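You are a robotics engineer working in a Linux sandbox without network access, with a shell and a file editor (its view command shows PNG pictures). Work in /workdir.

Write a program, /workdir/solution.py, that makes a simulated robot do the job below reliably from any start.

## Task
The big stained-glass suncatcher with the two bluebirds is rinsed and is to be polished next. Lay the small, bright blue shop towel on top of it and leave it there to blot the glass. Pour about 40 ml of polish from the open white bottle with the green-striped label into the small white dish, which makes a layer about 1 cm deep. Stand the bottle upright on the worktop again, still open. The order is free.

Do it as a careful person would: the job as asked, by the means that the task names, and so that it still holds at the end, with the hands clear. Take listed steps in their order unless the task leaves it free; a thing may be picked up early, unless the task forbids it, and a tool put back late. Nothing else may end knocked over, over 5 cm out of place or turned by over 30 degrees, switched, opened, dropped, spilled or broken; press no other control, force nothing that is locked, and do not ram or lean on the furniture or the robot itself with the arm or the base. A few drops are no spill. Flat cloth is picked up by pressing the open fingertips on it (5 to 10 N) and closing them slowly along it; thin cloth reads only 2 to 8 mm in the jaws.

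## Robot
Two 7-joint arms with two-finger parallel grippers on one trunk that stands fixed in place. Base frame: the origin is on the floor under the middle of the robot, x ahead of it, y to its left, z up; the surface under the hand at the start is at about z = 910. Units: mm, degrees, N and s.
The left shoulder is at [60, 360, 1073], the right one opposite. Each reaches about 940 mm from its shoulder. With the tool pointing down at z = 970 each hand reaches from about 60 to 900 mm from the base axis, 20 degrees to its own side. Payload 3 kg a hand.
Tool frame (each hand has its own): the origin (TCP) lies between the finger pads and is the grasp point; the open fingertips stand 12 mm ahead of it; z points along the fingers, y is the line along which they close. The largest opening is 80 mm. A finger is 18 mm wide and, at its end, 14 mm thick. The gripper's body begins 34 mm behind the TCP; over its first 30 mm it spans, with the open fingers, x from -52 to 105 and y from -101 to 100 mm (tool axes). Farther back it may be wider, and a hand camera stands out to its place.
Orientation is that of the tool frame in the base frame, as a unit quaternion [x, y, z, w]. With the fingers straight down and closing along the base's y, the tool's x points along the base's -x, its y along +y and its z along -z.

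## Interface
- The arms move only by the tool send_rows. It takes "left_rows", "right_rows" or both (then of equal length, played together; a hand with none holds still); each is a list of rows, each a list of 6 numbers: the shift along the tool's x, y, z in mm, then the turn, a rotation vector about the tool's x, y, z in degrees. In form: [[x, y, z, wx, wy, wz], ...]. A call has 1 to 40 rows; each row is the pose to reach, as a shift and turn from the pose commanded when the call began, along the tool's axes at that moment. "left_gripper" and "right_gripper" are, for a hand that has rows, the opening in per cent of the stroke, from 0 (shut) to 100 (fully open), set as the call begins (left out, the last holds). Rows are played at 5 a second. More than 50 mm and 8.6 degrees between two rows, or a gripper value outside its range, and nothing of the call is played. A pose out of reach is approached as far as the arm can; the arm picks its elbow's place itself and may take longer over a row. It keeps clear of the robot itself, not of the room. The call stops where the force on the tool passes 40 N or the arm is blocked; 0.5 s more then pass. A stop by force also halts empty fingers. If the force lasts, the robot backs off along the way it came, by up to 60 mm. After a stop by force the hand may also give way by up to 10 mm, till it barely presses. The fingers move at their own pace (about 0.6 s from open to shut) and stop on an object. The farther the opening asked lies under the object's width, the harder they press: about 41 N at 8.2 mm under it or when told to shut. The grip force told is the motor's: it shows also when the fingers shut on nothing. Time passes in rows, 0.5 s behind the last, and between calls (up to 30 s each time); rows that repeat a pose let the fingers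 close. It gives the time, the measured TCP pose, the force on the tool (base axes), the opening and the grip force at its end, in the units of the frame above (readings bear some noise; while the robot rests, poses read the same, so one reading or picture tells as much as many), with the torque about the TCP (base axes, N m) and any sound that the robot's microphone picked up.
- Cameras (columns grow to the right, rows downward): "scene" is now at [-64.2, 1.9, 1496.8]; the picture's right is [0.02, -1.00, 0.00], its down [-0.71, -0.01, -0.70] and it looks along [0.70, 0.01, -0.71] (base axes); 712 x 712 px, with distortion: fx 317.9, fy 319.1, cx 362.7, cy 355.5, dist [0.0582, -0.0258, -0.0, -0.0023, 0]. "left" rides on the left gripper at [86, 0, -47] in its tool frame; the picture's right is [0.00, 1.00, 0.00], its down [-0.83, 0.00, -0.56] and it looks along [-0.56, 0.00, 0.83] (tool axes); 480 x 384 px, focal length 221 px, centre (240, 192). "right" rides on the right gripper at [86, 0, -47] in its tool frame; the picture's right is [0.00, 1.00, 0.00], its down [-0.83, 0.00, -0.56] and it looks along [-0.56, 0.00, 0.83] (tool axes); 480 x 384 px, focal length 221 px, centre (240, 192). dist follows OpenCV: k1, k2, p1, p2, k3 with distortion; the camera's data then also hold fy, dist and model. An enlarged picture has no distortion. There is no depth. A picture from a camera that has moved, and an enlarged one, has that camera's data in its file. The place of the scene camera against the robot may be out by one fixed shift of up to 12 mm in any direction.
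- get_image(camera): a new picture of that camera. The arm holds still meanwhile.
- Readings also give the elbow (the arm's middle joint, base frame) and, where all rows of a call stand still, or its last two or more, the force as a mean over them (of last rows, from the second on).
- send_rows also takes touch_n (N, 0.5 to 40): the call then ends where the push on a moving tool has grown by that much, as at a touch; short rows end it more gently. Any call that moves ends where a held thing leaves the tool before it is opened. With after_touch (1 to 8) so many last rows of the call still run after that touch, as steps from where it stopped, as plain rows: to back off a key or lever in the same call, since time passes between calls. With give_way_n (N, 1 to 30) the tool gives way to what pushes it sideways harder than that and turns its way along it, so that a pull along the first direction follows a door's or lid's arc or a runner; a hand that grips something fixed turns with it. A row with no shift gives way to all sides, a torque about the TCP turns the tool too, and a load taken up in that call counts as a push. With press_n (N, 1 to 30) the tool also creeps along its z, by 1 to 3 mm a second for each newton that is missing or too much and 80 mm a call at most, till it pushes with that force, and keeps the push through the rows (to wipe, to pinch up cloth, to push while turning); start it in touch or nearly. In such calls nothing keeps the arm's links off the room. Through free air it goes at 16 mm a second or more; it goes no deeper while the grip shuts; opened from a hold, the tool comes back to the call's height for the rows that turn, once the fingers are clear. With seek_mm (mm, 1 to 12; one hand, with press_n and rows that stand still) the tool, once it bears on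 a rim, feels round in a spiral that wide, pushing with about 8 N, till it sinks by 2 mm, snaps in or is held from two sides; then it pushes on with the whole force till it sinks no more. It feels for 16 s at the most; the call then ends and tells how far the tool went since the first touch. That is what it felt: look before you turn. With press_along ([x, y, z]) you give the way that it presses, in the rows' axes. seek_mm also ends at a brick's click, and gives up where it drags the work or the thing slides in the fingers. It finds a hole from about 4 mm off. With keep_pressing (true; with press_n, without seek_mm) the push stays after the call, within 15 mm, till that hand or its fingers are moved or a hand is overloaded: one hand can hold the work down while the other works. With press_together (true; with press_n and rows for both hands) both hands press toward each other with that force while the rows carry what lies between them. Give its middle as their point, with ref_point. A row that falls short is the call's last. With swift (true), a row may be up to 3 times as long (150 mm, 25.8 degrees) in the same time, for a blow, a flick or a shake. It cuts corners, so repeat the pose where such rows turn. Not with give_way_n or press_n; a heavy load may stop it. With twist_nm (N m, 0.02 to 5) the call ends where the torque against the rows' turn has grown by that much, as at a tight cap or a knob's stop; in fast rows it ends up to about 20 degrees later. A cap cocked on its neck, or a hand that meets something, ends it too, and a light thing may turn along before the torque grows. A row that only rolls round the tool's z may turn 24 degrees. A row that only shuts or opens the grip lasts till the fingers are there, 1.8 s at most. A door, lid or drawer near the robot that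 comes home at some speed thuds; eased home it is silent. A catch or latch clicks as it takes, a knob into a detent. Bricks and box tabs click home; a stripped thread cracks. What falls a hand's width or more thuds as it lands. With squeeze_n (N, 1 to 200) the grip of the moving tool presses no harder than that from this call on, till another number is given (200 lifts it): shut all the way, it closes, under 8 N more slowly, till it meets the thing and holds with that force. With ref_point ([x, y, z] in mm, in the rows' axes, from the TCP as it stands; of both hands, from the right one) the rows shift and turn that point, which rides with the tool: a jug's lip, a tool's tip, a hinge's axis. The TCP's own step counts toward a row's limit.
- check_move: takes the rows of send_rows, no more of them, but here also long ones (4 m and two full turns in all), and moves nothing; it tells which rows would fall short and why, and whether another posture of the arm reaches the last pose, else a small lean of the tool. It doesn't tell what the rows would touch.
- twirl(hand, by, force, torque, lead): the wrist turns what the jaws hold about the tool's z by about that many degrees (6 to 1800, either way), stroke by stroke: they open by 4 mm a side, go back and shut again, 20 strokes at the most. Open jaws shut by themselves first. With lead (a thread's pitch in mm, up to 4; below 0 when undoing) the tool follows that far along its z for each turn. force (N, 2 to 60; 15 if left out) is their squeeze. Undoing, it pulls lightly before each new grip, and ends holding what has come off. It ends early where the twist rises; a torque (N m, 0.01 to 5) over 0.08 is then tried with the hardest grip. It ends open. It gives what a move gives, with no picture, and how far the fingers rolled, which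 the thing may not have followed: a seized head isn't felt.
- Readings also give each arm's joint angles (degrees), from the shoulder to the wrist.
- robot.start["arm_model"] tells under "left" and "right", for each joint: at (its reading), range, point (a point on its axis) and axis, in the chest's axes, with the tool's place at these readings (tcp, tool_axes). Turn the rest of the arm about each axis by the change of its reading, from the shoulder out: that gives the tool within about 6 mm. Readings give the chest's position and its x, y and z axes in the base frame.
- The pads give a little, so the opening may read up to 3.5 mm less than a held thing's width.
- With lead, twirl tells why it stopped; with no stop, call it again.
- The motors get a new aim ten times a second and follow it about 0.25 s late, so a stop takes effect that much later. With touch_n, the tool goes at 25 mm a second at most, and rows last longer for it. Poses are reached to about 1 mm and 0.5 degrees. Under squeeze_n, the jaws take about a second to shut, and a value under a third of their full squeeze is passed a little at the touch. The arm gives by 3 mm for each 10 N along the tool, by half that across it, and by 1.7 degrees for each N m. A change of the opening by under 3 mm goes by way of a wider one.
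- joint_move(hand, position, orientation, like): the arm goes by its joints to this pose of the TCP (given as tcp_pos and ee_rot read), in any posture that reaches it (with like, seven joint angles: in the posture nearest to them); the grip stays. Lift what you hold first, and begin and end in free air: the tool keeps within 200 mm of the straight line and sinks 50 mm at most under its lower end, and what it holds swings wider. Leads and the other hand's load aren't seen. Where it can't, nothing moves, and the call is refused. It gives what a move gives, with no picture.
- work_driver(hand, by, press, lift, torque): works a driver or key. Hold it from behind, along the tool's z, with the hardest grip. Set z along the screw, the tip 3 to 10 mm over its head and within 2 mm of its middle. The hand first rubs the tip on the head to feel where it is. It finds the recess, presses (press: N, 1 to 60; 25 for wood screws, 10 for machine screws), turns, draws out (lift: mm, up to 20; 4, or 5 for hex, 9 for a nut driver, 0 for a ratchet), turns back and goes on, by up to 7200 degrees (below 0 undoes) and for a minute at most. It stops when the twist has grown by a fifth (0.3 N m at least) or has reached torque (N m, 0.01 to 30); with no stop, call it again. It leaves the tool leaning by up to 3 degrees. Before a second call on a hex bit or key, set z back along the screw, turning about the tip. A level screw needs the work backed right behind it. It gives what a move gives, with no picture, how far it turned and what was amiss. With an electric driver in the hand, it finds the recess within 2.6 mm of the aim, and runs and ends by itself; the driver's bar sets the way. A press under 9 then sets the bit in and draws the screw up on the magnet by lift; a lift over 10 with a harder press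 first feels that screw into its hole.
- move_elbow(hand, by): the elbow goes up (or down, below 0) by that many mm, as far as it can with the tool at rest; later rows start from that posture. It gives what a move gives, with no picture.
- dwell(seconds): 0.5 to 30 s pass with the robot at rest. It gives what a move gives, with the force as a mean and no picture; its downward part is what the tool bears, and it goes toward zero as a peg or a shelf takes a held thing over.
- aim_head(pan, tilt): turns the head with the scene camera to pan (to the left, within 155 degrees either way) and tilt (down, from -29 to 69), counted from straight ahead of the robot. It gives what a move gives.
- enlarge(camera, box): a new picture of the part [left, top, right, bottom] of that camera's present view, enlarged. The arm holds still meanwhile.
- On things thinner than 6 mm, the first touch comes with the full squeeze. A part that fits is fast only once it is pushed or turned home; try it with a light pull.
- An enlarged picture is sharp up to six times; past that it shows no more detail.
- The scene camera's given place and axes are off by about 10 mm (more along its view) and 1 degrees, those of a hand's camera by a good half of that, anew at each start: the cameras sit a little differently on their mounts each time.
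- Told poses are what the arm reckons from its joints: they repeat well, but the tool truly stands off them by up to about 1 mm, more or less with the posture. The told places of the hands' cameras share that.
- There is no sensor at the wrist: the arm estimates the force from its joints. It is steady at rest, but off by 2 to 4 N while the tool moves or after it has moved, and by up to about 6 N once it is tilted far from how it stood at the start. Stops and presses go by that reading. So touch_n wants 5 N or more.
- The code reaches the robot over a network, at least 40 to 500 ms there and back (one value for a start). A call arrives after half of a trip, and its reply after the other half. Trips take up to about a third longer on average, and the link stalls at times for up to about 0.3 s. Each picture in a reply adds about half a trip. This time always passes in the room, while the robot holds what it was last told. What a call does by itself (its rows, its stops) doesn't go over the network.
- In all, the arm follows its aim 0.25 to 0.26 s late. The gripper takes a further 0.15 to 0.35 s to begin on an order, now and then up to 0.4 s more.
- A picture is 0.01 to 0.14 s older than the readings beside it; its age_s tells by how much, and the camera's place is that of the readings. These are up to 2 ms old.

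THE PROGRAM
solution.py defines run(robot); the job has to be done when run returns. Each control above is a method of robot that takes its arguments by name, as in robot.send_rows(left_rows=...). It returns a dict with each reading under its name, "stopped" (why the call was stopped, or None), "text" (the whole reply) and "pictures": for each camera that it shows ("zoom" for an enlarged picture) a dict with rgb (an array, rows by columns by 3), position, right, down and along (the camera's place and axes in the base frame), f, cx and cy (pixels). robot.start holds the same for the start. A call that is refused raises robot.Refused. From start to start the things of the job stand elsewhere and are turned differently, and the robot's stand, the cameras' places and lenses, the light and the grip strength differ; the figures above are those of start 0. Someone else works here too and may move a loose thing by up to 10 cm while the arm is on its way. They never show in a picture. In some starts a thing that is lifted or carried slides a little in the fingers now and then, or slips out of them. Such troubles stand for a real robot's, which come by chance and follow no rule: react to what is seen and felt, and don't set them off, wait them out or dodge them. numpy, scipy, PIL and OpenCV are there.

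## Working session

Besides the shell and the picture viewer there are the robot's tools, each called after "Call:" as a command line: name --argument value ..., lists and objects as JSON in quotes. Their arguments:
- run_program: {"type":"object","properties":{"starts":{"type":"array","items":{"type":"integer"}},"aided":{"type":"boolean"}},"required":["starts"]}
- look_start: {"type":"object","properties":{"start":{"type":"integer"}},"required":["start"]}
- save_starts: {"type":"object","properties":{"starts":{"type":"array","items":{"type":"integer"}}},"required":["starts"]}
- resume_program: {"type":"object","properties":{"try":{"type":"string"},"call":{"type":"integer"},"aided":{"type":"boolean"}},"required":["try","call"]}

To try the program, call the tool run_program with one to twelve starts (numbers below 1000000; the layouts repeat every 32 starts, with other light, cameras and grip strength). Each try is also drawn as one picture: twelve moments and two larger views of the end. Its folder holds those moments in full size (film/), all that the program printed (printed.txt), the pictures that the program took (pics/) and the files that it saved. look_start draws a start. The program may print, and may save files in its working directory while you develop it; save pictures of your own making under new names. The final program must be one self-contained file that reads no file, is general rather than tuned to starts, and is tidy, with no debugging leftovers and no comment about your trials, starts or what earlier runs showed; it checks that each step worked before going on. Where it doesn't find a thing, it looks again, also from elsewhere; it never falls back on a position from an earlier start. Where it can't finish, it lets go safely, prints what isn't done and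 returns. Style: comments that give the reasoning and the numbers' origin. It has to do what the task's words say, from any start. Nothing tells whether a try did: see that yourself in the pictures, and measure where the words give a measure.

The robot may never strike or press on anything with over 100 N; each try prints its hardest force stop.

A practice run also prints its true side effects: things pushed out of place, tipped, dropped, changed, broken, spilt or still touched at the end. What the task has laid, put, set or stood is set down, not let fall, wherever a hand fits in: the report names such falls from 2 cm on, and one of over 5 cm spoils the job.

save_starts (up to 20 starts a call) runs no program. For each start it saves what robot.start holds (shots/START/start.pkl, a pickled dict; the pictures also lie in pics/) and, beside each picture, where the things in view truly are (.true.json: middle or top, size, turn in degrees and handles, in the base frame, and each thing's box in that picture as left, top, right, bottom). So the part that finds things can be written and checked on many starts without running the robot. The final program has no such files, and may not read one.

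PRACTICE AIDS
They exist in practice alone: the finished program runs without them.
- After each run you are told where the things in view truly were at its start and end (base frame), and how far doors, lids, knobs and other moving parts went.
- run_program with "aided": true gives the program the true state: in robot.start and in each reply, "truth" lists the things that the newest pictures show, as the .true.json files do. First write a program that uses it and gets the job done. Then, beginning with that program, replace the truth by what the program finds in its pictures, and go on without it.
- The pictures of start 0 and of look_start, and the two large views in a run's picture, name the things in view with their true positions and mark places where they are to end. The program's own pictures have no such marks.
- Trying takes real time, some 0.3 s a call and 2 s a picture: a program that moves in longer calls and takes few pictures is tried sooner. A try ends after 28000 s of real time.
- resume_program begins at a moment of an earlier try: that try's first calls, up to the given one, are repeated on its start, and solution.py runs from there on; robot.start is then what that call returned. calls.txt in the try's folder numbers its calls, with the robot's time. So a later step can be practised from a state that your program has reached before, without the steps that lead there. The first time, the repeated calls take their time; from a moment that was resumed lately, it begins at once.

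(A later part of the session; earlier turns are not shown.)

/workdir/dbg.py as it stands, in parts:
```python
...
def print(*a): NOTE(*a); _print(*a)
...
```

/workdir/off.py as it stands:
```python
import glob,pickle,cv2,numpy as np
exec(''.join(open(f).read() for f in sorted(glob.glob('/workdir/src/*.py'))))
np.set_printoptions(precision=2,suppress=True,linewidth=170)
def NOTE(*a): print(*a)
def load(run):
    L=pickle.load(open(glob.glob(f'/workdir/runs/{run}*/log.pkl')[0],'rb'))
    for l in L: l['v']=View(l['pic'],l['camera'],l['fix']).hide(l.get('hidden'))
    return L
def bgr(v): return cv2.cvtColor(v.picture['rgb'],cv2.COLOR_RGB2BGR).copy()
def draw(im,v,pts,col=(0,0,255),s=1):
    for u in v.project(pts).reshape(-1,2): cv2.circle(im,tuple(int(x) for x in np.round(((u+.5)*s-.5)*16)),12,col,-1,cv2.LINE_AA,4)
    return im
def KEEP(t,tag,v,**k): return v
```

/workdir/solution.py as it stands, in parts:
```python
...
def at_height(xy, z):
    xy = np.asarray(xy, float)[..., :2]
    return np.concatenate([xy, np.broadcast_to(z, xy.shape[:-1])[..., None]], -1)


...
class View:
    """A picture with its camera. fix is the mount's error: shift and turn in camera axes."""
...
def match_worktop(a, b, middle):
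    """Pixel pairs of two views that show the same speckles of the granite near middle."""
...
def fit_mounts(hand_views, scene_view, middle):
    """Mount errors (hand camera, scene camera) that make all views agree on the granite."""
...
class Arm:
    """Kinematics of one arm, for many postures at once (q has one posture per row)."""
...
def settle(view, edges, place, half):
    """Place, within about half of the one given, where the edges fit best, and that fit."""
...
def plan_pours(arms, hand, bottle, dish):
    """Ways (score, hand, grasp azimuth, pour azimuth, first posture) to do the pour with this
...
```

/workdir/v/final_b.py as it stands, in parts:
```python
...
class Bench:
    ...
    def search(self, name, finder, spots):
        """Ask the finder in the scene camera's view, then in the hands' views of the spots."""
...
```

```bash
cd /workdir && sed -n 850,1290p solution.py
```

```text
        points, y = self.towel.points, self.towel.middle[1] - 20
        y = max(y, min(self.heart[1] + 30, np.percentile(points[:, 1], 85)))
        return np.array([np.percentile(points[np.abs(points[:, 1] - y) < 15, 0], 1) + 20, y, TOP])

    def pick_up(self):
        """Pinch a fold and lift it. Returns the pinch's offset from the towel's middle."""
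        rig = self.rig
        self.go(at_height(self.towel.middle, TOP + 200) - [100, 0, 0])
        self.sight_towel()
        for _ in range(3):
            pinch = self.pinch_point()
            # An opening of 44 mm gathers a ridge that is stiff enough to hold the cloth out level.
            self.go(pinch + [-20, 0, 120], grip=55)
            self.sight_towel()
            if np.linalg.norm(self.pinch_point() - pinch) < 15:
                break
        pinch = self.pinch_point()
        self.go(pinch + 55 * UP, mm=20)
        # The force reading drifts as the arm moves, so a touch above the cloth is tried again.
        for _ in range(3):
            if not self.go(pinch + 6 * UP, mm=5, touch=6) or rig.pose(self.HAND)[0][2] < TOP + 40:
                break
        rig.grip(self.HAND, 0)
        place = rig.pose(self.HAND)[0]
        for by, mm in (([-5, 0, 40], 8), ([-30, 0, 100], 12), ([-60, 0, 150], 15)):
            self.go(place + by, mm=mm)
        self.check_pinch()
        return (pinch - self.towel.middle) * [1, 1, 0]

    def check_pinch(self):
        if self.rig.opening(self.HAND) < 0.8:        # the fold reads about 2 mm
            raise Trouble("the towel is not in the fingers")

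    def lay(self, offset):
        """The fold leaves a flap hanging on each side. Sweeping to the right as the long left one
        lands, then back for the short one, spreads both. The cloth ends 10 mm short of the pinch."""
        rig = self.rig
        # From 150 mm to the left the camera sees the heart past the hanging cloth; from 100 mm
        # more, also if the suncatcher has been moved that way.
        for y in (150, 250):
            self.go(at_height(self.heart + offset, self.GLASS) + [10, y, 150], mm=15)
            if self.sight_heart(rig.look(self.HAND)):
                break
        end = at_height(self.heart + offset, self.GLASS) + [10, 0, 0]
        self.go(end + [0, 55, 150], mm=15)
        self.check_pinch()
        for y, z in ((55, 110), (50, 85), (15, 65), (-15, 50)):
            self.go(end + [0, y, z], mm=8)
        self.go(end + 22 * UP, mm=5, touch=6)
        rig.grip(self.HAND, 45)
        self.go(end + [-25, 0, 70], mm=8)

    def withdraw(self):
        """Open, draw back and up, and go home."""
        if self.axes is not None:
            place = self.rig.pose(self.HAND)[0]
            self.go(np.array([place[0] - 30, place[1], max(place[2], TOP + 200)]), grip=100)
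            self.go(self.READY)
            self.axes = None
            self.bench.go_home(self.HAND)

    def attempt(self):
        self.reach_out()
        self.lay(self.pick_up())


class Pouring:
    """Take the bottle from the side, pour in portions, measuring each, and stand it down again."""

    NAME = "pouring the polish and standing the bottle up again"
    WANTED = 40.0
    ML_PER_MM = np.pi * DISH_INNER_R ** 2 / 1000     # so the job's "about 1 cm" is 8.2 mm
    FIRST_TILT = 82.0                # gives under 40 ml unless the bottle is over two thirds full
    ML_PER_DEGREE = 8.7              # near level, a surface of 130 by 48 mm turns about the lip, 80 mm off

    def __init__(self, bench):
        self.bench, self.rig = bench, bench.rig
        self.bottle = self.dish = None
        self.hand = self.grasp = self.pour = None    # the way chosen: a hand and two azimuths
        self.hold = None                             # None while the fingers are open
        self.slide = None                            # neck_slide when the hold last changed
        self.zero = self.zero_fit = None             # the camera's error in it, and its fit at the grip
        self.ring = None                             # pixels of the held bottle's green ring
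        self.station = None                          # how many STATIONS the hand has gone down
        self.share = self.tilt = 0.0                 # how far the bottle is along its way
        self.strayed = None                          # the dish's place, if it has left that way
        self.next_tilt = self.FIRST_TILT
        self.poured = 0.0

    # ---- looking

    def look(self):
        """The hand camera's view without the held bottle."""
        place, axes = self.rig.pose(self.hand)
        return self.rig.look(self.hand).hide(place + self.hold.outline() @ axes.T if self.hold else None)

    def sight(self, view, edges, size, middle, half):
        """Foot of the bottle or the dish near middle, confirmed in a close-up; None if not there.
        Chance edges fit by up to 0.2, a thing in shadow or glare by 0.45 and a plain one by 0.6."""
        # Beyond 750 mm stand the other bottles and bowls, and no arm could pour there.
        places = [place for place, score in standing_places(view, edges, middle, half)
                  if score > 0.15 and place[0] < 750]
        best, best_fit = None, 0.33
        for place in places[:1] + [middle] + places[1:]:
            if best_fit < 0.5 and view.shows(place + size[1] / 2 * UP):
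                near = self.rig.close_up(view, outline(place, size[0] + 20, size[1] + 15))
                place, fit = settle(near, edges, place, 10)
                if fit > best_fit:
                    best, best_fit = place, fit
        return best

    def sight_bottle(self, view, middle, half):
        return self.sight(view, BOTTLE_EDGES, (BOTTLE_R, BOTTLE_H), middle, half)

    def sight_dish(self, view, middle, half):
        return self.sight(view, DISH_EDGES, (DISH_R, DISH_H), middle, half)

    def has_enough(self):
        return self.poured > self.WANTED - 3         # a smaller rest is within the reading's scatter

    def is_done(self):
        """Look for both things, which also shows that the bottle stands upright."""
        middle, spots = np.array([450.0, 300.0, TOP]), ((400, 300), (400, 620), (420, 0))
        self.bottle = self.bench.search("standing bottle", lambda view: self.sight_bottle(view, middle, 550), spots)
        self.dish = self.bench.search("dish", lambda view: self.sight_dish(view, middle, 550), spots)
        return self.has_enough()

    # ---- taking the bottle

    def choose_way(self):
        """Bring a hand to the first station of a way that the robot itself finds free."""
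        rig, bench = self.rig, self.bench
        plans = [plan for hand in HANDS for plan in plan_pours(rig.arms, hand, self.bottle, self.dish)]
        tried = []
        for score, hand, grasp, pour, posture in sorted(plans, key=lambda plan: -plan[0]):
            if any(hand == h and pour == p and np.abs(posture - q).max() < 25 for h, p, q in tried):
                continue
            tried.append((hand, pour, posture))
            bench.take_up(hand)
            self.hand, self.grasp, self.pour = hand, grasp, pour
            way = Hold().whole_way(self.bottle, self.dish, grasp, pour)
            bench.home.discard(hand)
            try:
                rig.swing(hand, *way[0], posture)
                if rig.reachable(hand, way[1:]):
                    return
            except Trouble as why:
                print("Trying another way:", why)
            if len(tried) == 8:
                break
        raise Trouble("no arm has a free way to pour")

    def approach(self, expected, first):
        """Close in on the bottle from the first station on, finding it anew from each. Returns
        its foot, with the open fingers round it."""
        foot = expected
        for number, (back, up) in enumerate(STATIONS[first:], first):
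            self.station = number
            self.rig.move(self.hand, Hold().station(foot, self.azimuth(), back, up), mm=12 if up < 50 else 35)
            if back == 0:
                return foot
            foot = self.sight_bottle(self.look(), foot, 130)
            if foot is None or np.linalg.norm(foot - expected) > 30:
                raise Trouble("the bottle is not where it was")

    def take(self, foot):
        """Centre the fingers, grip and lift. The picture of the bottle gripped but still standing
        is the zero for slides, which cancels the camera's last error of up to 2 mm and 2 degrees;
        more than that is a crooked grip."""
        rig, hand = self.rig, self.hand
        foot, fit = settle(self.look(), MOUTH_EDGES, foot, 10)
        if fit < 0.4:
            raise Trouble("the bottle is not between the fingers")
        rig.move(hand, Hold().upright(foot, self.azimuth()), mm=5)
        rig.grip(hand, 0)
        self.slide, self.zero_fit = self.measure_slide()
        if self.zero_fit < 0.5:
            raise Trouble("the bottle is not seen in the grip")
        self.zero = self.slide if np.abs(self.slide).max() < 3 else np.zeros(3)
        self.hold = Hold(*(self.slide - self.zero))
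        rig.move(hand, self.pose_at(self.share, 0), mm=6)

    def measure_slide(self):
        if self.rig.opening(self.hand) < 20:         # narrower even than the neck
            self.hold = None
            raise Trouble("the bottle is not in the fingers")
        return neck_slide(self.rig.look(self.hand), *self.rig.pose(self.hand))

    def holds_firmly(self):
        """Bring the hold up to date, and tell whether it is good to go on with. A bottle that
        leans back hides its ring, which halves the fit and leaves the lean unsure."""
        slide, fit = self.measure_slide()
        # Readings scatter by 0.5 mm and 0.5 degrees, which would unsettle the portions.
        if fit > 0.35 and np.abs(slide - self.slide).max() > 1.5:
            self.slide, self.hold = slide, Hold(*(slide - self.zero))
        return fit > 0.8 * self.zero_fit and self.hold.is_firm()

    def stand(self, within=2.0):
        """Lower the upright bottle where it is, and open if it is felt to land within so many mm
        of the worktop. Returns the foot's place; None if the bottle is still held."""
        rig, hand, azimuth = self.rig, self.hand, self.azimuth()
        place, axes = rig.pose(hand)
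        foot = place + axes @ self.hold.foot
        rig.move(hand, self.hold.upright(foot, azimuth), deg=2)
        self.tilt = 0.0
        lowest = self.hold.upright(at_height(foot, TOP - 6 + min(self.hold.up, 0)), azimuth)
        # The force reading drifts as the arm moves, so an early touch may be none: go on twice.
        for retries in (2, 1, 0):
            if not rig.move(hand, lowest, mm=2.5, touch=7):
                break
            place, axes = rig.pose(hand)
            gap = (place + axes @ self.hold.foot)[2] - TOP
            if gap < (2.0 if retries else within):
                rig.grip(hand, 100)
                self.hold = None
                return at_height(foot, TOP)
        rig.move(hand, self.hold.upright(at_height(foot, TOP + CARRY_H), azimuth), mm=6)
        return None

    def secure(self):
        """If the upright bottle has slid too far, stand it down and grip it anew. The hand draws
        back a station first: the bottle may stand 20 mm from where it is thought to."""
        for _ in range(4):
            if self.holds_firmly():
                return
            print("The bottle slid in the fingers; gripping it anew.")
            foot = self.stand()
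            if foot is None:
                return
            self.take(self.approach(foot, len(STATIONS) - 2))

    # ---- carrying and pouring

    def azimuth(self):
        return self.grasp + self.share * (self.pour - self.grasp)

    def pose_at(self, share, tilt):
        if tilt > 0:
            return self.hold.tilted(self.dish, self.pour, tilt)
        return self.hold.carried(self.bottle, self.dish, self.grasp, self.pour, np.array(share))

    def carry_to(self, goal):
        """In legs of about 70 mm, so that a bottle that has slipped is not dragged far."""
        places = [self.pose_at(share, 0)[0] for share in np.linspace(self.share, goal, 9)]
        legs = int(np.linalg.norm(np.diff(places, axis=0), axis=1).sum() / 70) + 1
        for share in np.linspace(self.share, goal, legs + 1)[1:]:
            self.secure()
            self.watch_dish()
            shares, self.share = np.linspace(self.share, share, 4)[1:], share
            self.rig.move(self.hand, *[self.pose_at(s, 0) for s in shares], mm=12, deg=4)

    def tilt_to(self, tilt, step=3.0):
        tilts = np.linspace(self.tilt, tilt, int(abs(tilt - self.tilt) / step) + 2)[1:]
        self.tilt = tilt
        self.rig.move(self.hand, *[self.pose_at(1, t) for t in tilts], mm=15)

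    def watch_dish(self):
        """The arm or the bottle may hide the dish on the way; it is found for sure before a pour."""
        seen = self.sight_dish(self.rig.look("scene"), self.dish, 130)
        if seen is None:
            seen = self.sight_dish(self.look(), self.dish, 130)
        if seen is not None:
            self.follow_dish(seen)

    def follow_dish(self, seen):
        """The way has about 30 mm of reach and room to spare; beyond that it is planned anew."""
        if np.linalg.norm(seen - self.dish) > 30:
            self.strayed = seen
            raise Trouble("the dish is not where it was")
        self.dish = seen

    def dish_is_below(self):
        """A last look before the flow. Half of the rim is in the picture and fits by about 0.3."""
        view = self.look()
        score = edge_scores(view, colour_maps(view), BELOW_EDGES, self.dish[None], UP, 2.0)[0]
        return score > 0.13

    def gauge(self):
        """Draw back, find the dish exactly, and read how many ml it holds."""
        for retries in (1, 0):
            self.tilt_to(LOOK_TILT)
            self.rig.call("dwell", seconds=2.0)      # for the ripples to die
            if not self.holds_firmly() and retries:
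                self.tilt_to(0)
                self.secure()
            else:
                break
        view = self.look()
        self.ring = ring_pixels(view)
        seen = self.sight_dish(view, self.dish, 130)
        if seen is None:
            raise Trouble("the dish is not in sight")
        near = self.rig.close_up(view, outline(seen, DISH_R + 8, DISH_H))
        rim, fit = settle(near, RIM_EDGES, seen, 4)
        self.follow_dish(rim if fit > 0.25 else seen)
        self.poured = max(polish_depth(near, self.dish), 0) * self.ML_PER_MM

    def ring_stays(self):
        """Whether the ring is where the last picture had it. A quarter of its pixels change when
        the bottle turns by about a degree."""
        before, self.ring = self.ring, ring_pixels(self.look())
        return (self.ring & before).sum() > 0.75 * before.sum()

    def let_flow(self):
        """Tilt slowly, or the polish would slop out, and give the flow 8 s to end. A bottle that
        has turned in the fingers might give far too much, so this then breaks off (False)."""
        end = np.inf
        while self.ring_stays():
            if self.rig.read["t"] > end:
                return True
            if self.tilt < self.next_tilt:
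                self.tilt_to(min(self.tilt + 4, self.next_tilt), step=0.7)
                end = self.rig.read["t"] + 8 if self.tilt == self.next_tilt else np.inf
            else:
                self.rig.call("dwell", seconds=0.6)
        return False

    def dose(self):
        """At a given tilt the flow ends by itself once the level inside has sunk to the neck, so
        a portion is set by its tilt. Each step could at most give what is still missing."""
        self.gauge()
        for _ in range(15):
            if self.has_enough():
                return
            self.check_supply()
            self.tilt_to(self.FIRST_TILT - 10)
            if not self.dish_is_below():
                self.gauge()
            before, hold = self.poured, self.hold
            self.tilt_to(max(self.next_tilt - 12, self.FIRST_TILT - 10))
            steady = self.let_flow()
            # The arm may end half a degree off, which is 4 ml, so the next step counts from here.
            reached = self.hold.tilt(self.rig.pose(self.hand)[1])
            self.gauge()
            if steady and self.hold is hold and not self.has_enough():      # else that tilt is due again
                least = 0.8 if self.poured < before + 1 else 0.0
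                self.next_tilt = reached + max((self.WANTED - self.poured) / self.ML_PER_DEGREE, least)

    def check_supply(self):
        if self.next_tilt > MOST_TILT:
            raise Trouble(f"the bottle gives no more; the dish holds about {self.poured:.0f} ml")

    # ---- putting it back

    def put_back(self):
        """Stand the bottle where it stood, if the way there still holds."""
        try:
            if self.strayed is None:
                if self.tilt > 0:
                    self.tilt_to(0)
                self.carry_to(0.0)
                self.holds_firmly()
                self.stand()
        except Trouble as why:
            print(f"On the way back: {why}.")
        if self.hold:
            self.stand_nearby()

    def stand_nearby(self):
        """Stand the bottle at the first place round its present share of the way that is within
        reach, no nearer to the worktop's edge, clear of the dish and felt to be level. At last it
        goes down wherever it is, which is better than holding on."""
        rig, hand, azimuth = self.rig, self.hand, self.azimuth()
        dishes = [self.dish] if self.strayed is None else [self.dish, self.strayed]
        place, axes = self.pose_at(self.share, 0)
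        middle = place + axes @ self.hold.foot
        for foot in (middle, *(middle + circle(45, 8)), *(middle + circle(90, 12))):
            goal = self.hold.upright(foot, azimuth)
            way = [rig.pose(hand)] + straight(rig.pose(hand), goal, 10, 3)
            way_out = [self.hold.station(foot, azimuth, *station) for station in STATIONS[::-1]]
            if (foot[0] >= min(middle[0], 330) and all(self.hold.clears(way, dish) for dish in dishes)
                    and rig.reachable(hand, [goal] + way_out)):
                rig.move(hand, goal, mm=10, deg=3)
                self.holds_firmly()
                if self.stand() is not None:
                    return
        if self.stand(within=np.inf) is None:
            raise Trouble("no place was found to stand the bottle")

    def withdraw(self):
        """Put the bottle down, draw the open fingers off it level, and rise as they came. They
        first go up by 10 mm, which takes the gripper's body over the height of the dish's rim."""
        rig, hand = self.rig, self.hand
        if self.hold:
            self.put_back()
        if self.station is not None:
            rig.grip(hand, 100)
            place, axes = rig.pose(hand)
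            back, up = STATIONS[0]
            lifted = clear = place + 10 * UP
            if self.tilt == 0:
                clear = lifted - (back - STATIONS[self.station][0]) * heading(self.azimuth())
            self.station = 0                         # should this fall short, the hand next only rises
            rig.move(hand, (lifted, axes), (clear, axes), mm=15)
            self.station = None
            rig.move(hand, (at_height(clear, TOP + GRIP_H + up), axes))

    def attempt(self):
        self.check_supply()
        self.share = self.tilt = 0.0
        self.strayed = None
        self.choose_way()
        self.rig.grip(self.hand, 100)
        self.bottle = self.approach(self.bottle, 0)
        self.take(self.bottle)
        self.carry_to(1.0)
        self.secure()
        self.dose()


def persist(task, tries=6):
    """Work at a task until a fresh look shows it done, letting go and drawing back after each try."""
    for left in range(tries, -1, -1):
        try:
            task.withdraw()
            if task.is_done():
                return True
            if left:
                task.attempt()
        except Trouble as why:
            print(f"While {task.NAME}: {why}.")
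    return False


def run(robot):
    bench = Bench(robot)
    towel, polish = Blotting(bench), Pouring(bench)
    persist(towel)
    # The towel is looked at again at the end, since it has to stay where it is.
    for task in (polish, towel):
        print("Done:" if persist(task) else "NOT DONE:", task.NAME)
    print(f"The dish holds about {polish.poured:.0f} ml.")
    if polish.poured > 1.25 * polish.WANTED:
        print("NOT DONE: that is more polish than was asked for.")
    try:
        bench.park(*HANDS)
    except Trouble as why:
        print(f"While parking: {why}.")
```

```bash
cd /workdir && cat dbg.py mont.py; ls -la src; P=runs/037_start221/pics; python -c "
from PIL import Image,ImageDraw
import glob
n=['084_left','090_left','098_left','105_left','110_left','106_zoom','107_zoom','108_zoom','099_zoom','100_zoom','101_zoom','102_zoom']
W=Image.new('RGB',(4*400,3*320))
for i,k in enumerate(n):
    im=Image.open('$P/'+k+'.png').convert('RGB'); im.thumbnail((400,320)); ImageDraw.Draw(im).text((4,4),k,fill='yellow'); W.paste(im,(i%4*400,i//4*320))
W.save('v/m221.png')"
```

```text
import pickle
_LOG=[]
def truth(rig,name):
    return next((t for t in rig.read.get('truth',[]) if t['name']==name),None)
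def KEEP(task,tag,view,**k):
    rig=task.rig
    _LOG.append(dict(tag=tag,pic=view.picture,camera=view.camera,fix=rig.fix[view.camera].copy(),hidden=view.hidden,dish=getattr(task,'dish',None),read={a:b for a,b in rig.read.items() if a not in('pictures','text','arm_model')},**k))
    return view
def TRUE(task):
    t=truth(task.rig,'polish bottle')
    if not t: return ''
    pl,ax=task.rig.pose(task.hand); f,_,a=tool_axes(0,GRIP_PITCH); c=ax.T@(np.array(t['centre'])-pl)
    return 'true mid up/fwd %.1f %.1f tilt %s vs %.1f'%(c@a+GRIP_H-74,c@f-1,t.get('tilt'),np.degrees(np.arccos(np.clip((ax@a)[2],-1,1))))
np.set_printoptions(precision=1,suppress=True,linewidth=170)
_F=[]
def NOTE(*a): _F.append(' '.join(str(x) for x in a))
_print=print
def print(*a): NOTE(*a); _print(*a)
_run=run
def run(robot):
    try: _run(robot)
    finally:
        pickle.dump(_LOG,open('log.pkl','wb')); open('notes.txt','w').write('\n'.join(_F)+'\n')
        _print(*[l[:28].replace('GAUGE ','') for l in _F if l.startswith(('GAUGE','plan'))],sep=' | ')
import sys,cv2,numpy as np
def mont(files,out,cols,crop=None,scale=1):
    ims=[]
    for f in files:
        im=cv2.imread(f)
        if crop: im=im[crop[1]:crop[3],crop[0]:crop[2]]
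        if scale!=1: im=cv2.resize(im,None,fx=scale,fy=scale,interpolation=cv2.INTER_CUBIC if scale>1 else cv2.INTER_AREA)
        ims.append(im)
    h=max(i.shape[0] for i in ims); w=max(i.shape[1] for i in ims)
    rows=(len(ims)+cols-1)//cols
    M=np.zeros((rows*h,cols*w,3),np.uint8)
    for k,i in enumerate(ims): M[k//cols*h:k//cols*h+i.shape[0],k%cols*w:k%cols*w+i.shape[1]]=i
    cv2.imwrite(out,M)
if __name__=='__main__':
    mont(sys.argv[4:],sys.argv[1],int(sys.argv[2]),scale=float(sys.argv[3]))
total 88
drwxr-xr-x  2 agent agent  4096 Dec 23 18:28 .
drwxr-xr-x 12 agent agent  4096 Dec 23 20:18 ..
-rw-r--r--  1 agent agent  9152 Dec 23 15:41 10_base.py
-rw-r--r--  1 agent agent  8149 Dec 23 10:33 20_arm.py
-rw-r--r--  1 agent agent 11138 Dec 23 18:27 30_see.py
-rw-r--r--  1 agent agent  8452 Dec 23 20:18 40_plan.py
-rw-r--r--  1 agent agent  3462 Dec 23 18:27 60_job.py
-rw-r--r--  1 agent agent  6191 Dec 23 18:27 70_towel.py
-rw-r--r--  1 agent agent 17524 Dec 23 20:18 80_pour.py
-rw-r--r--  1 agent agent   989 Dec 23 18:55 90_run.py
```

View /workdir/v/m221.png

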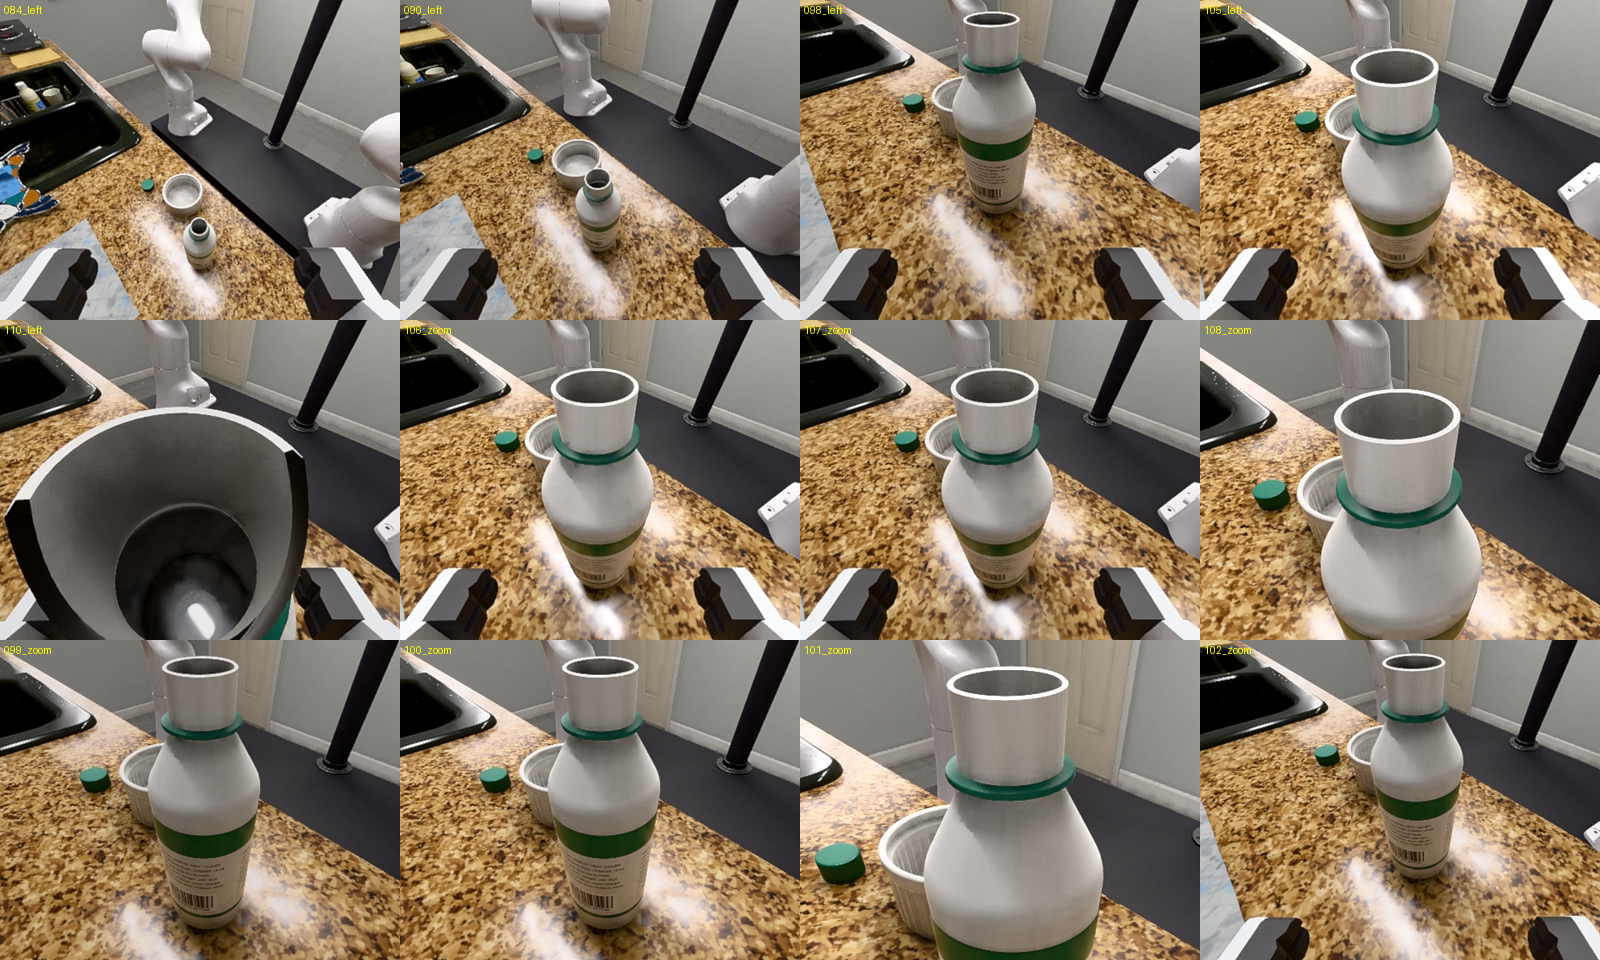

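```bash
cd /workdir && P=runs/037_start221/pics; cat $P/110_left.json; echo; sed -n 36,62p runs/037_start221/calls.txt | tr '\n' ';'; cat > t49.py <<'EOF'
import json,sys,numpy as np
from PIL import Image
import solution as S
np.set_printoptions(precision=1,suppress=True,linewidth=170)
P='runs/037_start221/pics/'
def pic(n):
    d=json.load(open(P+n+'.json')); d['rgb']=np.array(Image.open(P+n+'.png').convert('RGB')); return d
V=lambda n,c,f=np.zeros(6): S.View(pic(n),c,f)
mid=np.array([450,300,910.])
views=[V(n,'left') for n in('069_left','072_left','074_left','077_left')]
sc=V('067_zoom','scene')
allv=views+[sc]
for k,a in enumerate(allv):
    print([len(S.match_worktop(a,b,mid)[0]) for b in allv[k+1:]])
fix,sf=S.fit_mounts(views,sc,mid); print('left',fix,'scene',sf)
mid2=np.array([450,80,910.])
fr,sf2=S.fit_mounts([V(n,'right') for n in('009_right','012_right','015_right','017_right')],V('007_zoom','scene'),mid2); print('right',fr,'scene',sf2)
true=np.array([407,154,910.])
for f in (fix,np.zeros(6)):
  for n in '084_left 085_zoom 090_left 091_zoom 098_left 099_zoom 105_left 106_zoom'.split():
    v=V(n,'left',f); p,fit=S.settle(v,S.BOTTLE_EDGES,true,40); print(n,v.place,p-true,round(float(fit),2))
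print(V('110_left','left',fix).place-true)
EOF
python t49.py; python mont.py v/c221.png 3 1 $P/069_left.png $P/072_left.png $P/074_left.png $P/077_left.png
```

```text
{"position": [424.9, 174.1, 1088.1], "right": [-0.746, 0.666, -0.0023], "down": [0.5077, 0.5664, -0.6491], "along": [-0.431, -0.4855, -0.7607], "f": 220.8, "cx": 240.0, "cy": 192.0, "age_s": 0.031}
36 62.8 s send_rows;37 64.6 s send_rows;38 66.3 s send_rows;39 68.3 s send_rows;40 70.7 s send_rows;41 72.8 s send_rows;42 74.2 s send_rows;43 76.0 s send_rows;44 80.9 s joint_move;45 81.8 s send_rows;46 84.8 s send_rows;47 84.9 s get_image;48 85.2 s get_image;49 85.4 s get_image;50 87.4 s enlarge;51 87.7 s get_image;52 90.0 s enlarge;53 92.5 s get_image;54 92.7 s enlarge;55 95.4 s send_rows;56 95.5 s get_image;57 98.4 s send_rows;58 98.6 s get_image;59 103.2 s send_rows;60 103.4 s get_image;61 106.3 s send_rows;62 106.5 s get_image;[117, 123, 96, 113]
[112, 95, 96]
[98, 100]
[80]
[]
left [ 2.2  0.3 24.2 -0.   0.   0.1] scene [ 7.9 -3.4 -6.  -0.2 -0.8  1.3]
right [ 4.6  1.2 -4.3  0.1  0.  -0. ] scene [ 7.1 -2.2 -6.5 -0.2 -0.7  1.4]
084_left [ 470.9  228.6 1310. ] [0.8 1.2 0. ] 0.36
085_zoom [ 471.   228.5 1309.9] [0.9 1.7 0. ] 0.44
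090_left [ 473.3  231.4 1199.6] [1.  1.5 0. ] 0.36
091_zoom [ 473.3  231.4 1199.6] [1.1 1.6 0. ] 0.45
098_left [ 473.1  232.1 1078.8] [1.7 1.3 0. ] 0.51
099_zoom [ 473.   231.9 1078.9] [2.2 2.3 0. ] 0.48
105_left [ 443.6  196.9 1080.1] [1.6 1.4 0. ] 0.38
106_zoom [ 443.7  196.9 1080. ] [1.6 1.5 0. ] 0.37
084_left [ 482.9  238.8 1328.6] [8.3 7.2 0. ] 0.3
085_zoom [ 483.   238.7 1328.5] [8.8 8.  0. ] 0.37
090_left [ 485.4  241.5 1218.1] [6.  3.7 0. ] 0.28
091_zoom [ 485.4  241.5 1218.1] [6.5 3.8 0. ] 0.35
098_left [ 485.2  242.1 1097.4] [ 2.8 -1.2  0. ] 0.17
099_zoom [ 485.1  241.9 1097.5] [ 2.9 -1.1  0. ] 0.17
105_left [ 455.5  207.  1098.7] [ 3.7 -8.6  0. ] 0.13
106_zoom [ 455.6  207.  1098.6] [ 3.9 -8.6  0. ] 0.13
[  6.   10.  159.4]
```

View /workdir/v/c221.png

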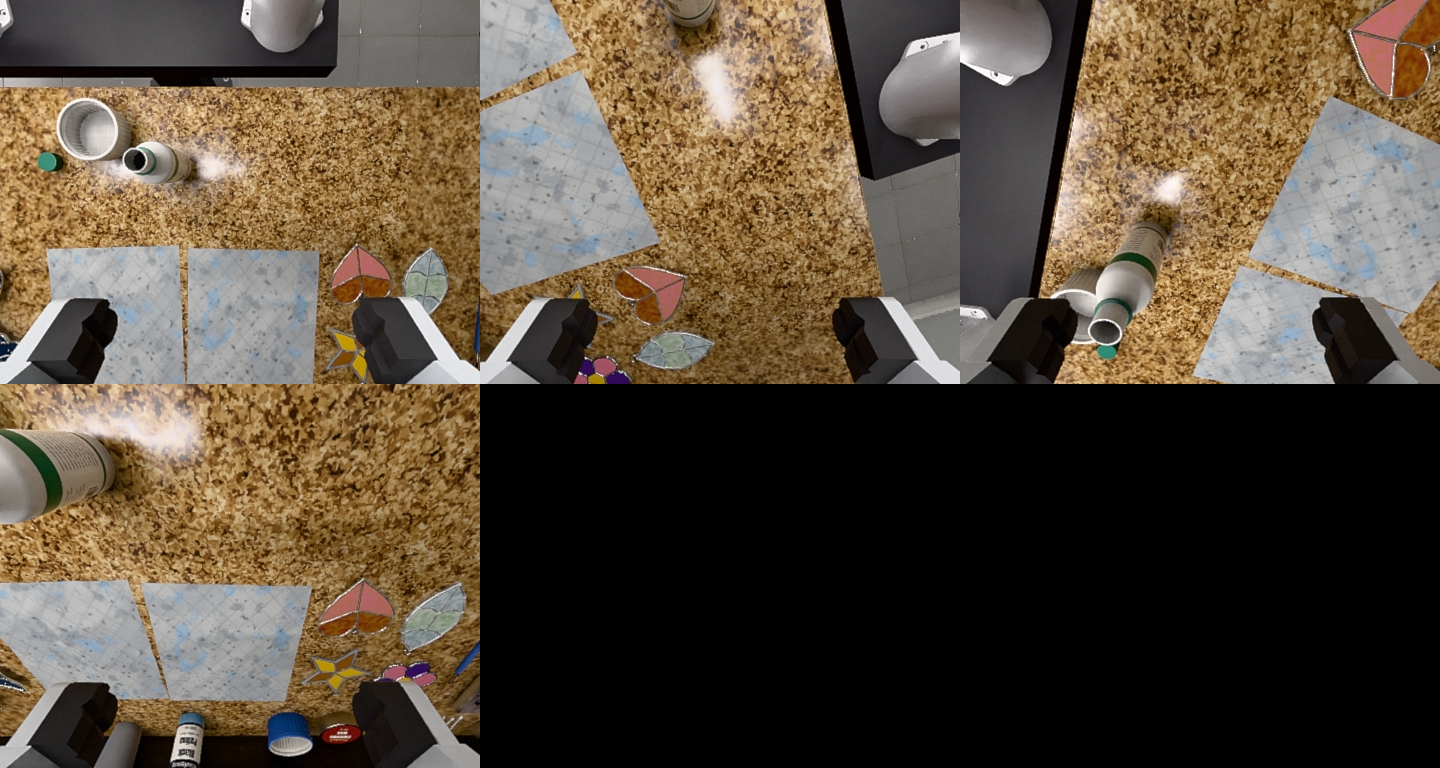

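```bash
cd /workdir && cat > t50.py <<'EOF'
import glob,pickle,numpy as np,re
np.set_printoptions(precision=1,suppress=True,linewidth=170)
out={}
for f in sorted(glob.glob('runs/*/log.pkl')):
    s=int(re.search(r'start(\d+)',f).group(1))
    try: L=pickle.load(open(f,'rb'))
    except Exception as e: continue
    for e in L:
        if isinstance(e,dict) and e.get('camera') in('left','right') and 'fix' in e and np.any(e['fix']):
            k=(s,e['camera']); o=out.setdefault(k,[e['fix'],set(),f]); o[1].add(e['tag'])
A=np.array([v[0] for v in out.values()]); print(len(A),'mean',A.mean(0),'sd',A.std(0))
for k,v in sorted(out.items(),key=lambda kv:-kv[1][0][2])[:14]: print(k,v[0],sorted(v[1]),v[2])
for k,v in sorted(out.items(),key=lambda kv:kv[1][0][2])[:5]: print(k,v[0],sorted(v[1]),v[2])
print('down');
for k,v in sorted(out.items(),key=lambda kv:-abs(kv[1][0][1]))[:5]: print(k,v[0],sorted(v[1]),v[2])
EOF
python t50.py; ls shots | tr '\n' ' '; grep -n "NOTE\|KEEP" src/*.py | cut -c1-190; cat t48.py | head -40; head -5 v/plans_new2.txt
```

```text
74 mean [ 0.5  0.7 -1.9 -0.1  0.1 -0.2] sd [3.5 3.7 7.5 0.3 0.3 0.4]
(61, 'left') [ 2.   5.  15.  -0.1 -0.1 -0.1] ['below', 'gauge', 'hold', 'near', 'ring', 'sight'] runs/024_start61/log.pkl
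(9, 'left') [ 6.6  2.2 13.5  0.  -0.1  0.9] ['after', 'bottle', 'bottlezoom', 'dish', 'dishzoom', 'dump', 'gauge', 'hold', 'near', 'pour', 'tilt'] runs/013_start9/log.pkl
(107, 'right') [-2.  -0.2 12.9 -0.3  0.1  0.2] ['below', 'gauge', 'heart', 'hold', 'near', 'ring', 'sight', 'towel'] runs/025_start107/log.pkl
(77, 'right') [-1.3  2.2 12.6 -0.4 -0.1 -0.3] ['heart', 'towel'] runs/024_start77/log.pkl
(132, 'right') [ 4.9  8.4 12.2 -0.7 -0.7 -0.3] ['heart', 'towel'] runs/027_start132/log.pkl
(100, 'right') [ 8.7 -2.9  9.9 -0.1  0.4  0.3] ['heart', 'towel'] runs/025_start100/log.pkl
(163, 'right') [ 0.2 -0.   8.  -0.2 -0.3 -0.2] ['below', 'gauge', 'heart', 'hold', 'near', 'ring', 'sight', 'towel'] runs/030_start163/log.pkl
(33, 'right') [-0.1  4.5  7.  -0.2  0.5 -0.3] ['gauge', 'hold', 'near', 'sight', 'towel'] runs/021_start33/log.pkl
(98, 'right') [ 0.4  1.9  6.5 -0.4 -0.5 -0.5] ['below', 'gauge', 'heart', 'hold', 'near', 'ring', 'sight', 'towel'] runs/025_start98/log.pkl
(111, 'right') [-4.9  5.9  6.2  0.7  0.3 -0.5] ['below', 'gauge', 'heart', 'hold', 'near', 'ring', 'sight', 'towel'] runs/025_start111/log.pkl
(196, 'right') [-1.9  1.7  5.6 -0.6  0.1  0. ] ['heart', 'towel'] runs/035_start196/log.pkl
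(44, 'left') [-3.3 -1.6  5.2  0.  -0.1 -0.6] ['below', 'gauge', 'hold', 'near', 'sight'] runs/022_start44/log.pkl
(44, 'right') [ 4.4  1.5  5.2 -0.4  0.7 -0.5] ['heart', 'towel'] runs/022_start44/log.pkl
(199, 'right') [ 2.1 -2.6  5.2 -0.4 -0.4  0.1] ['below', 'gauge', 'heart', 'hold', 'near', 'ring', 'sight', 'towel'] runs/035_start199/log.pkl
(27, 'right') [  7.    0.2 -21.6   0.6   0.    0.1] ['heart', 'towel'] runs/023_start27/log.pkl
(45, 'left') [ -1.6   7.1 -15.8  -0.2  -0.1  -0.4] ['below', 'gauge', 'hold', 'near', 'ring', 'sight'] runs/022_start45/log.pkl
(198, 'right') [ -0.9   1.6 -15.1   0.5  -0.   -0.4] ['below', 'gauge', 'heart', 'hold', 'near', 'ring', 'sight', 'towel'] runs/035_start198/log.pkl
(204, 'left') [  0.5   1.9 -14.6  -0.    0.1   0.4] ['below', 'gauge', 'hold', 'near', 'ring', 'sight'] runs/035_start204/log.pkl
(51, 'left') [  1.5   4.1 -13.1  -0.2   0.6  -0.1] ['below', 'gauge', 'hold', 'near', 'ring', 'sight'] runs/024_start51/log.pkl
down
(135, 'left') [-0.5 11.   3.1 -0.1 -0.  -0.8] ['hold', 'sight'] runs/027_start135/log.pkl
(53, 'left') [ 8.7 -8.6 -8.3  0.1  0.  -0.2] ['below', 'gauge', 'hold', 'near', 'ring', 'sight'] runs/024_start53/log.pkl
(132, 'right') [ 4.9  8.4 12.2 -0.7 -0.7 -0.3] ['heart', 'towel'] runs/027_start132/log.pkl
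(39, 'right') [ 3.1 -7.9  2.5  0.3  0.   0.2] ['gauge', 'hold', 'near', 'sight', 'towel'] runs/021_start39/log.pkl
(45, 'left') [ -1.6   7.1 -15.8  -0.2  -0.1  -0.4] ['below', 'gauge', 'hold', 'near', 'ring', 'sight'] runs/022_start45/log.pkl
0 1 10 11 12 13 14 15 16 17 18 19 2 20 21 22 23 24 25 26 27 28 29 3 30 31 4 5 6 7 8 9 src/60_job.py:53:            NOTE("fix", hand, rig.fix[hand], scene_fix)
src/70_towel.py:31:        NOTE("done?", self.towel.middle, self.towel.area, self.heart)
src/70_towel.py:51:        NOTE("heart", heart)
src/70_towel.py:57:        self.towel = find_towel(KEEP(self, "towel", self.rig.look(self.HAND)), self.towel.middle, 300, TOP + 12)
src/70_towel.py:60:        NOTE("towel", self.towel.middle, self.towel.area)
src/70_towel.py:87:        NOTE("touch", rig.pose(self.HAND)[0])
src/70_towel.py:96:        NOTE("pinch", self.rig.opening(self.HAND))
src/70_towel.py:108:            if self.sight_heart(KEEP(self, "heart", rig.look(self.HAND))):
src/80_pour.py:44:                NOTE("sight", view.camera, size, place, round(fit, 2))
src/80_pour.py:45:                KEEP(self, "sight", near, size=size, place=place, fit=fit)
src/80_pour.py:77:            NOTE("plan", round(score, 2), hand, grasp, pour, posture)
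src/80_pour.py:111:        NOTE("last look", foot, fit)
src/80_pour.py:127:        slide, fit = neck_slide(KEEP(self, "hold", self.rig.look(self.hand)), *self.rig.pose(self.hand))
src/80_pour.py:128:        NOTE("slide", slide, round(fit, 2), self.rig.opening(self.hand), TRUE(self))
src/80_pour.py:155:            NOTE("down", round(gap, 1), rig.read[hand + "_wrist_force"], TRUE(self))
src/80_pour.py:217:        view = KEEP(self, "below", self.look())
src/80_pour.py:219:        NOTE("below", round(score, 2))
src/80_pour.py:232:        view = KEEP(self, "gauge", self.look())
src/80_pour.py:237:        near = KEEP(self, "near", self.rig.close_up(view, outline(seen, DISH_R + 8, DISH_H)))
src/80_pour.py:241:        NOTE("GAUGE", round(self.poured, 1))
src/80_pour.py:246:        before, self.ring = self.ring, ring_pixels(KEEP(self, "ring", self.look()))
src/80_pour.py:247:        NOTE("ring", round((self.ring & before).sum() / (before.sum() + 1), 2))
src/80_pour.py:280:            NOTE("GAUGE at", round(reached, 1), steady)
from off import *
import os,re
R=[]
for d in sorted(glob.glob('runs/034*')+glob.glob('runs/032*')):
    if not os.path.exists(d+'/log.pkl'): continue
    L=pickle.load(open(d+'/log.pkl','rb'))
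    N=open(d+'/notes.txt').read().split('\n')
    g=[float(x.split()[1]) for x in N if re.match(r'GAUGE [\d.]+$',x)]
    at=[x.split()[2:] for x in N if x.startswith('GAUGE at')]
    if len(g)!=sum(l['tag']=='near' for l in L): continue
    out=[];k=0;last=None;j=0;t0=None
    for l in L:
        if l['tag']=='ring':
            ax=Rotation.from_quat(l['read'][l['camera']+'_ee_rot']).as_matrix()
            p=np.degrees(np.arctan2(-ax[2,2],ax[2,0]))-15
            if last is None or abs(p-last)>0.3: t0=l['read']['t']
            last=p; t1=l['read']['t']
        if l['tag']=='near':
            if last is not None and j<len(at): out.append((float(at[j][0]),last,t1-t0,g[k]/5)); j+=1
            last=None;k+=1
    print(d[5:],' | '.join('%.1f %.2f %.0fs %.1f'%o for o in out), 'slid' if any('slid in' in x for x in N) else '')
    if len(out)>=2 and out[-2][3]>2 and not any('slid in' in x for x in N): R.append(out[-2]+out[-1])
R=np.array(R); 
for i in (0,1):
    x=R[:,4+i]-R[:,i]; y=R[:,7]-R[:,3]; print('slope',y.sum()/x.sum(),'sd',np.std(y-x*y.sum()/x.sum()),np.polyfit(x,y,1))
0 B [128. 330.] D [146. 234.] 0.89 left -135.0 -135.0 min 127.5 end 211 len 91
1 B [ 50. -32.] D [ 70. 283.] 0.83 right 165.0 165.0 min 49.5 end 159 len 311
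2 B [ 68. 161.] D [ 64. 304.] 0.64 right 150.0 150.0 min 68.5 end 144 len 123
3 B [ 98. 225.] D [140. 356.] 0.81 right 135.0 135.0 min 97.5 end 205 len 126
4 B [ 62. 167.] D [186. 682.] 1.20 left 105.0 105.0 min 62.5 end 209 len 451
```

```bash
cd /workdir && cat runs/027_start135/printed.txt; grep -v "^sight\|^ring" runs/027_start135/notes.txt | cut -c1-140 | head -50; cat off.py | head -20; cat > t51.py <<'EOF'
import pickle,json,glob,numpy as np
import solution as S
from multiprocessing import Pool
def one(s):
    st=pickle.load(open(f'shots/{s}/start.pkl','rb'))
    T={}
    for f in glob.glob(f'shots/{s}/pics/*.true.json'):
        d=json.load(open(f)); d=d['things'] if isinstance(d,dict) and 'things' in d else d
        for t in d: T[t['name']]=t
    b,d=[S.at_height(np.array(T[n]['centre']),910.) for n in('polish bottle','polish dish')]
    arms={h:S.Arm(st,h) for h in S.HANDS}
    return s,b[:2],d[:2],[round(float(max([p[0] for p in S.plan_pours(arms,h,b,d)],default=-9)),2) for h in S.HANDS]
if __name__=='__main__':
    with Pool(4) as p:
        for r in p.map(one,range(32)): print(*r)
EOF
OMP_NUM_THREADS=1 python t51.py
```

```text
While pouring the polish and standing the bottle up again: the bottle is not where it was.
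While pouring the polish and standing the bottle up again: the dish is not where it was.
Done: pouring the polish and standing the bottle up again
Done: laying the towel on the suncatcher
The dish holds about 45 ml.
plan 0.82 right 150.0 150.0  | plan -0.03 left 105.0 105.0  | plan 0.82 right 150.0 150.0  | 0.4 | at 82.0 True | 0.4 | at 86.5 True | 45.2
fix right [ 6.   6.5 -8.5  0.4 -0.   0. ] [ 4.   7.1 14.6  0.9 -0.2 -0.4]
done? [ 903.5 -114.   925. ] 22368.0 [ 701.2 -333.1  925. ]
INJ towel/heart 263 116
towel [ 909. -113.  922.] 20756.0
towel [ 912.  -113.8  922. ] 20140.0
touch [ 863.1 -133.5  926.3]
pinch 1.9
heart [ 701.8 -331.9  925. ]
pinch 1.9
heart None
done? [ 722.3 -334.9  925. ] 19636.0 [ 701.8 -331.9  925. ]
INJ bottle -87
plan 0.82 right 150.0 150.0 [ 20.4   8.   -0.8 100.2  59.1 120.9  57.4]
While pouring the polish and standing the bottle up again: the bottle is not where it was.
INJ dish 118
plan -0.03 left 105.0 105.0 [-71.  -69.5  83.8  76.4  -7.9 135.6 -89.6]
fix left [-0.5 11.   3.1 -0.1 -0.  -0.8] [ 7.3  4.9 11.4  0.8 -0.3 -0.5]
last look [338.  106.9 910. ] 0.85719734
slide [ 0.7 -0.6 -0.2] 0.76 50.2 
slide [ 0.6 -0.4 -0.3] 0.75 50.2 
slide [ 0.4 -0.4 -0.2] 0.75 50.2 
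down 0.2 [-2.7, 1.8, 1.6] 
While pouring the polish and standing the bottle up again: the dish is not where it was.
plan 0.82 right 150.0 150.0 [ 25.1  13.6   3.8  93.7  63.6 113.4  63.1]
last look [337.  107.5 910. ] 0.8058751
slide [ 0.1 -0.3  0. ] 0.76 51.2 
slide [ 0.2 -0.1  0.3] 0.75 51.2 
slide [-2.8 -1.8 -1.3] 0.79 50.9 
slide [-3.  -2.2 -1.6] 0.79 50.9 
slide [-3.4 -2.3 -1.5] 0.76 50.9 
slide [-2.6 -1.9 -1.3] 0.82 50.9 
GAUGE 0.4
below 0.31
GAUGE at 82.0 True
slide [-2.7 -2.1 -1.5] 0.82 50.9 
GAUGE 0.4
below 0.32
GAUGE at 86.5 True
slide [-3.2  1.4  2.4] 0.79 50.6 
GAUGE 45.2
slide [-3.1  1.4  2.5] 0.74 50.6 
slide [-3.1  1.2  2.6] 0.75 50.6 
slide [-3.2  1.3  2.8] 0.79 50.6 
slide [-2.8  1.1  3.1] 0.74 50.6 
down -0.1 [-1.3, 0.6, -1.4] 
Done: pouring the polish and standing the bottle up again
heart None
done? [ 722.3 -335.1  925. ] 19624.0 [ 701.8 -331.9  925. ]
Done: laying the towel on the suncatcher
The dish holds about 45 ml.
import glob,pickle,cv2,numpy as np
exec(''.join(open(f).read() for f in sorted(glob.glob('/workdir/src/*.py'))))
np.set_printoptions(precision=2,suppress=True,linewidth=170)
def NOTE(*a): print(*a)
def load(run):
    L=pickle.load(open(glob.glob(f'/workdir/runs/{run}*/log.pkl')[0],'rb'))
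    for l in L: l['v']=View(l['pic'],l['camera'],l['fix']).hide(l.get('hidden'))
    return L
def bgr(v): return cv2.cvtColor(v.picture['rgb'],cv2.COLOR_RGB2BGR).copy()
def draw(im,v,pts,col=(0,0,255),s=1):
    for u in v.project(pts).reshape(-1,2): cv2.circle(im,tuple(int(x) for x in np.round(((u+.5)*s-.5)*16)),12,col,-1,cv2.LINE_AA,4)
    return im
def KEEP(t,tag,v,**k): return v
0 [405. 330.] [423. 234.] [0.89, 0.57]
1 [277. -32.] [298. 283.] [0.06, 0.83]
2 [296. 161.] [292. 304.] [-0.01, 0.64]
3 [325. 225.] [367. 356.] [0.42, 0.81]
4 [339. 167.] [462. 682.] [1.2, -9.0]
5 [369. 186.] [395. 340.] [0.6, 0.92]
6 [471. 107.] [348. 244.] [0.44, 1.14]
7 [338. 108.] [331. 337.] [0.19, 0.82]
8 [324.  -9.] [321. 181.] [0.48, 1.2]
9 [493. 253.] [467. 368.] [1.03, -9.0]
10 [303.  65.] [339. 350.] [0.24, 0.86]
11 [455. 115.] [389. 241.] [0.68, 1.09]
12 [360.  59.] [460. 319.] [0.96, 0.69]
13 [477.  48.] [408. 424.] [0.71, -9.0]
14 [376.  -9.] [313. 344.] [0.08, 0.6]
15 [349. 141.] [357. 321.] [0.37, 0.97]
16 [427. 262.] [304. 299.] [0.07, 0.73]
17 [418. 289.] [441. 499.] [1.02, -9.0]
18 [501. 219.] [477. 369.] [1.06, -9.0]
19 [444.  75.] [414. 422.] [0.75, -9.0]
20 [265.  -6.] [385. 327.] [0.54, 0.95]
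21 [486. -10.] [461. 360.] [0.99, -9.0]
22 [452. 149.] [370. 356.] [0.44, 0.82]
23 [438. 182.] [335. 371.] [0.21, 0.71]
24 [498. 129.] [414. 428.] [0.75, -9.0]
25 [449. 214.] [318. 302.] [0.15, 0.82]
26 [272. 307.] [379. 297.] [0.53, 0.73]
27 [321. 130.] [324. 513.] [0.41, -9.0]
28 [298.  82.] [427. 380.] [0.8, -9.0]
29 [407. 154.] [355.  38.] [1.1, 1.03]
30 [295. 179.] [303. 416.] [0.06, -9.0]
31 [437.  26.] [351. 465.] [0.43, -9.0]
```

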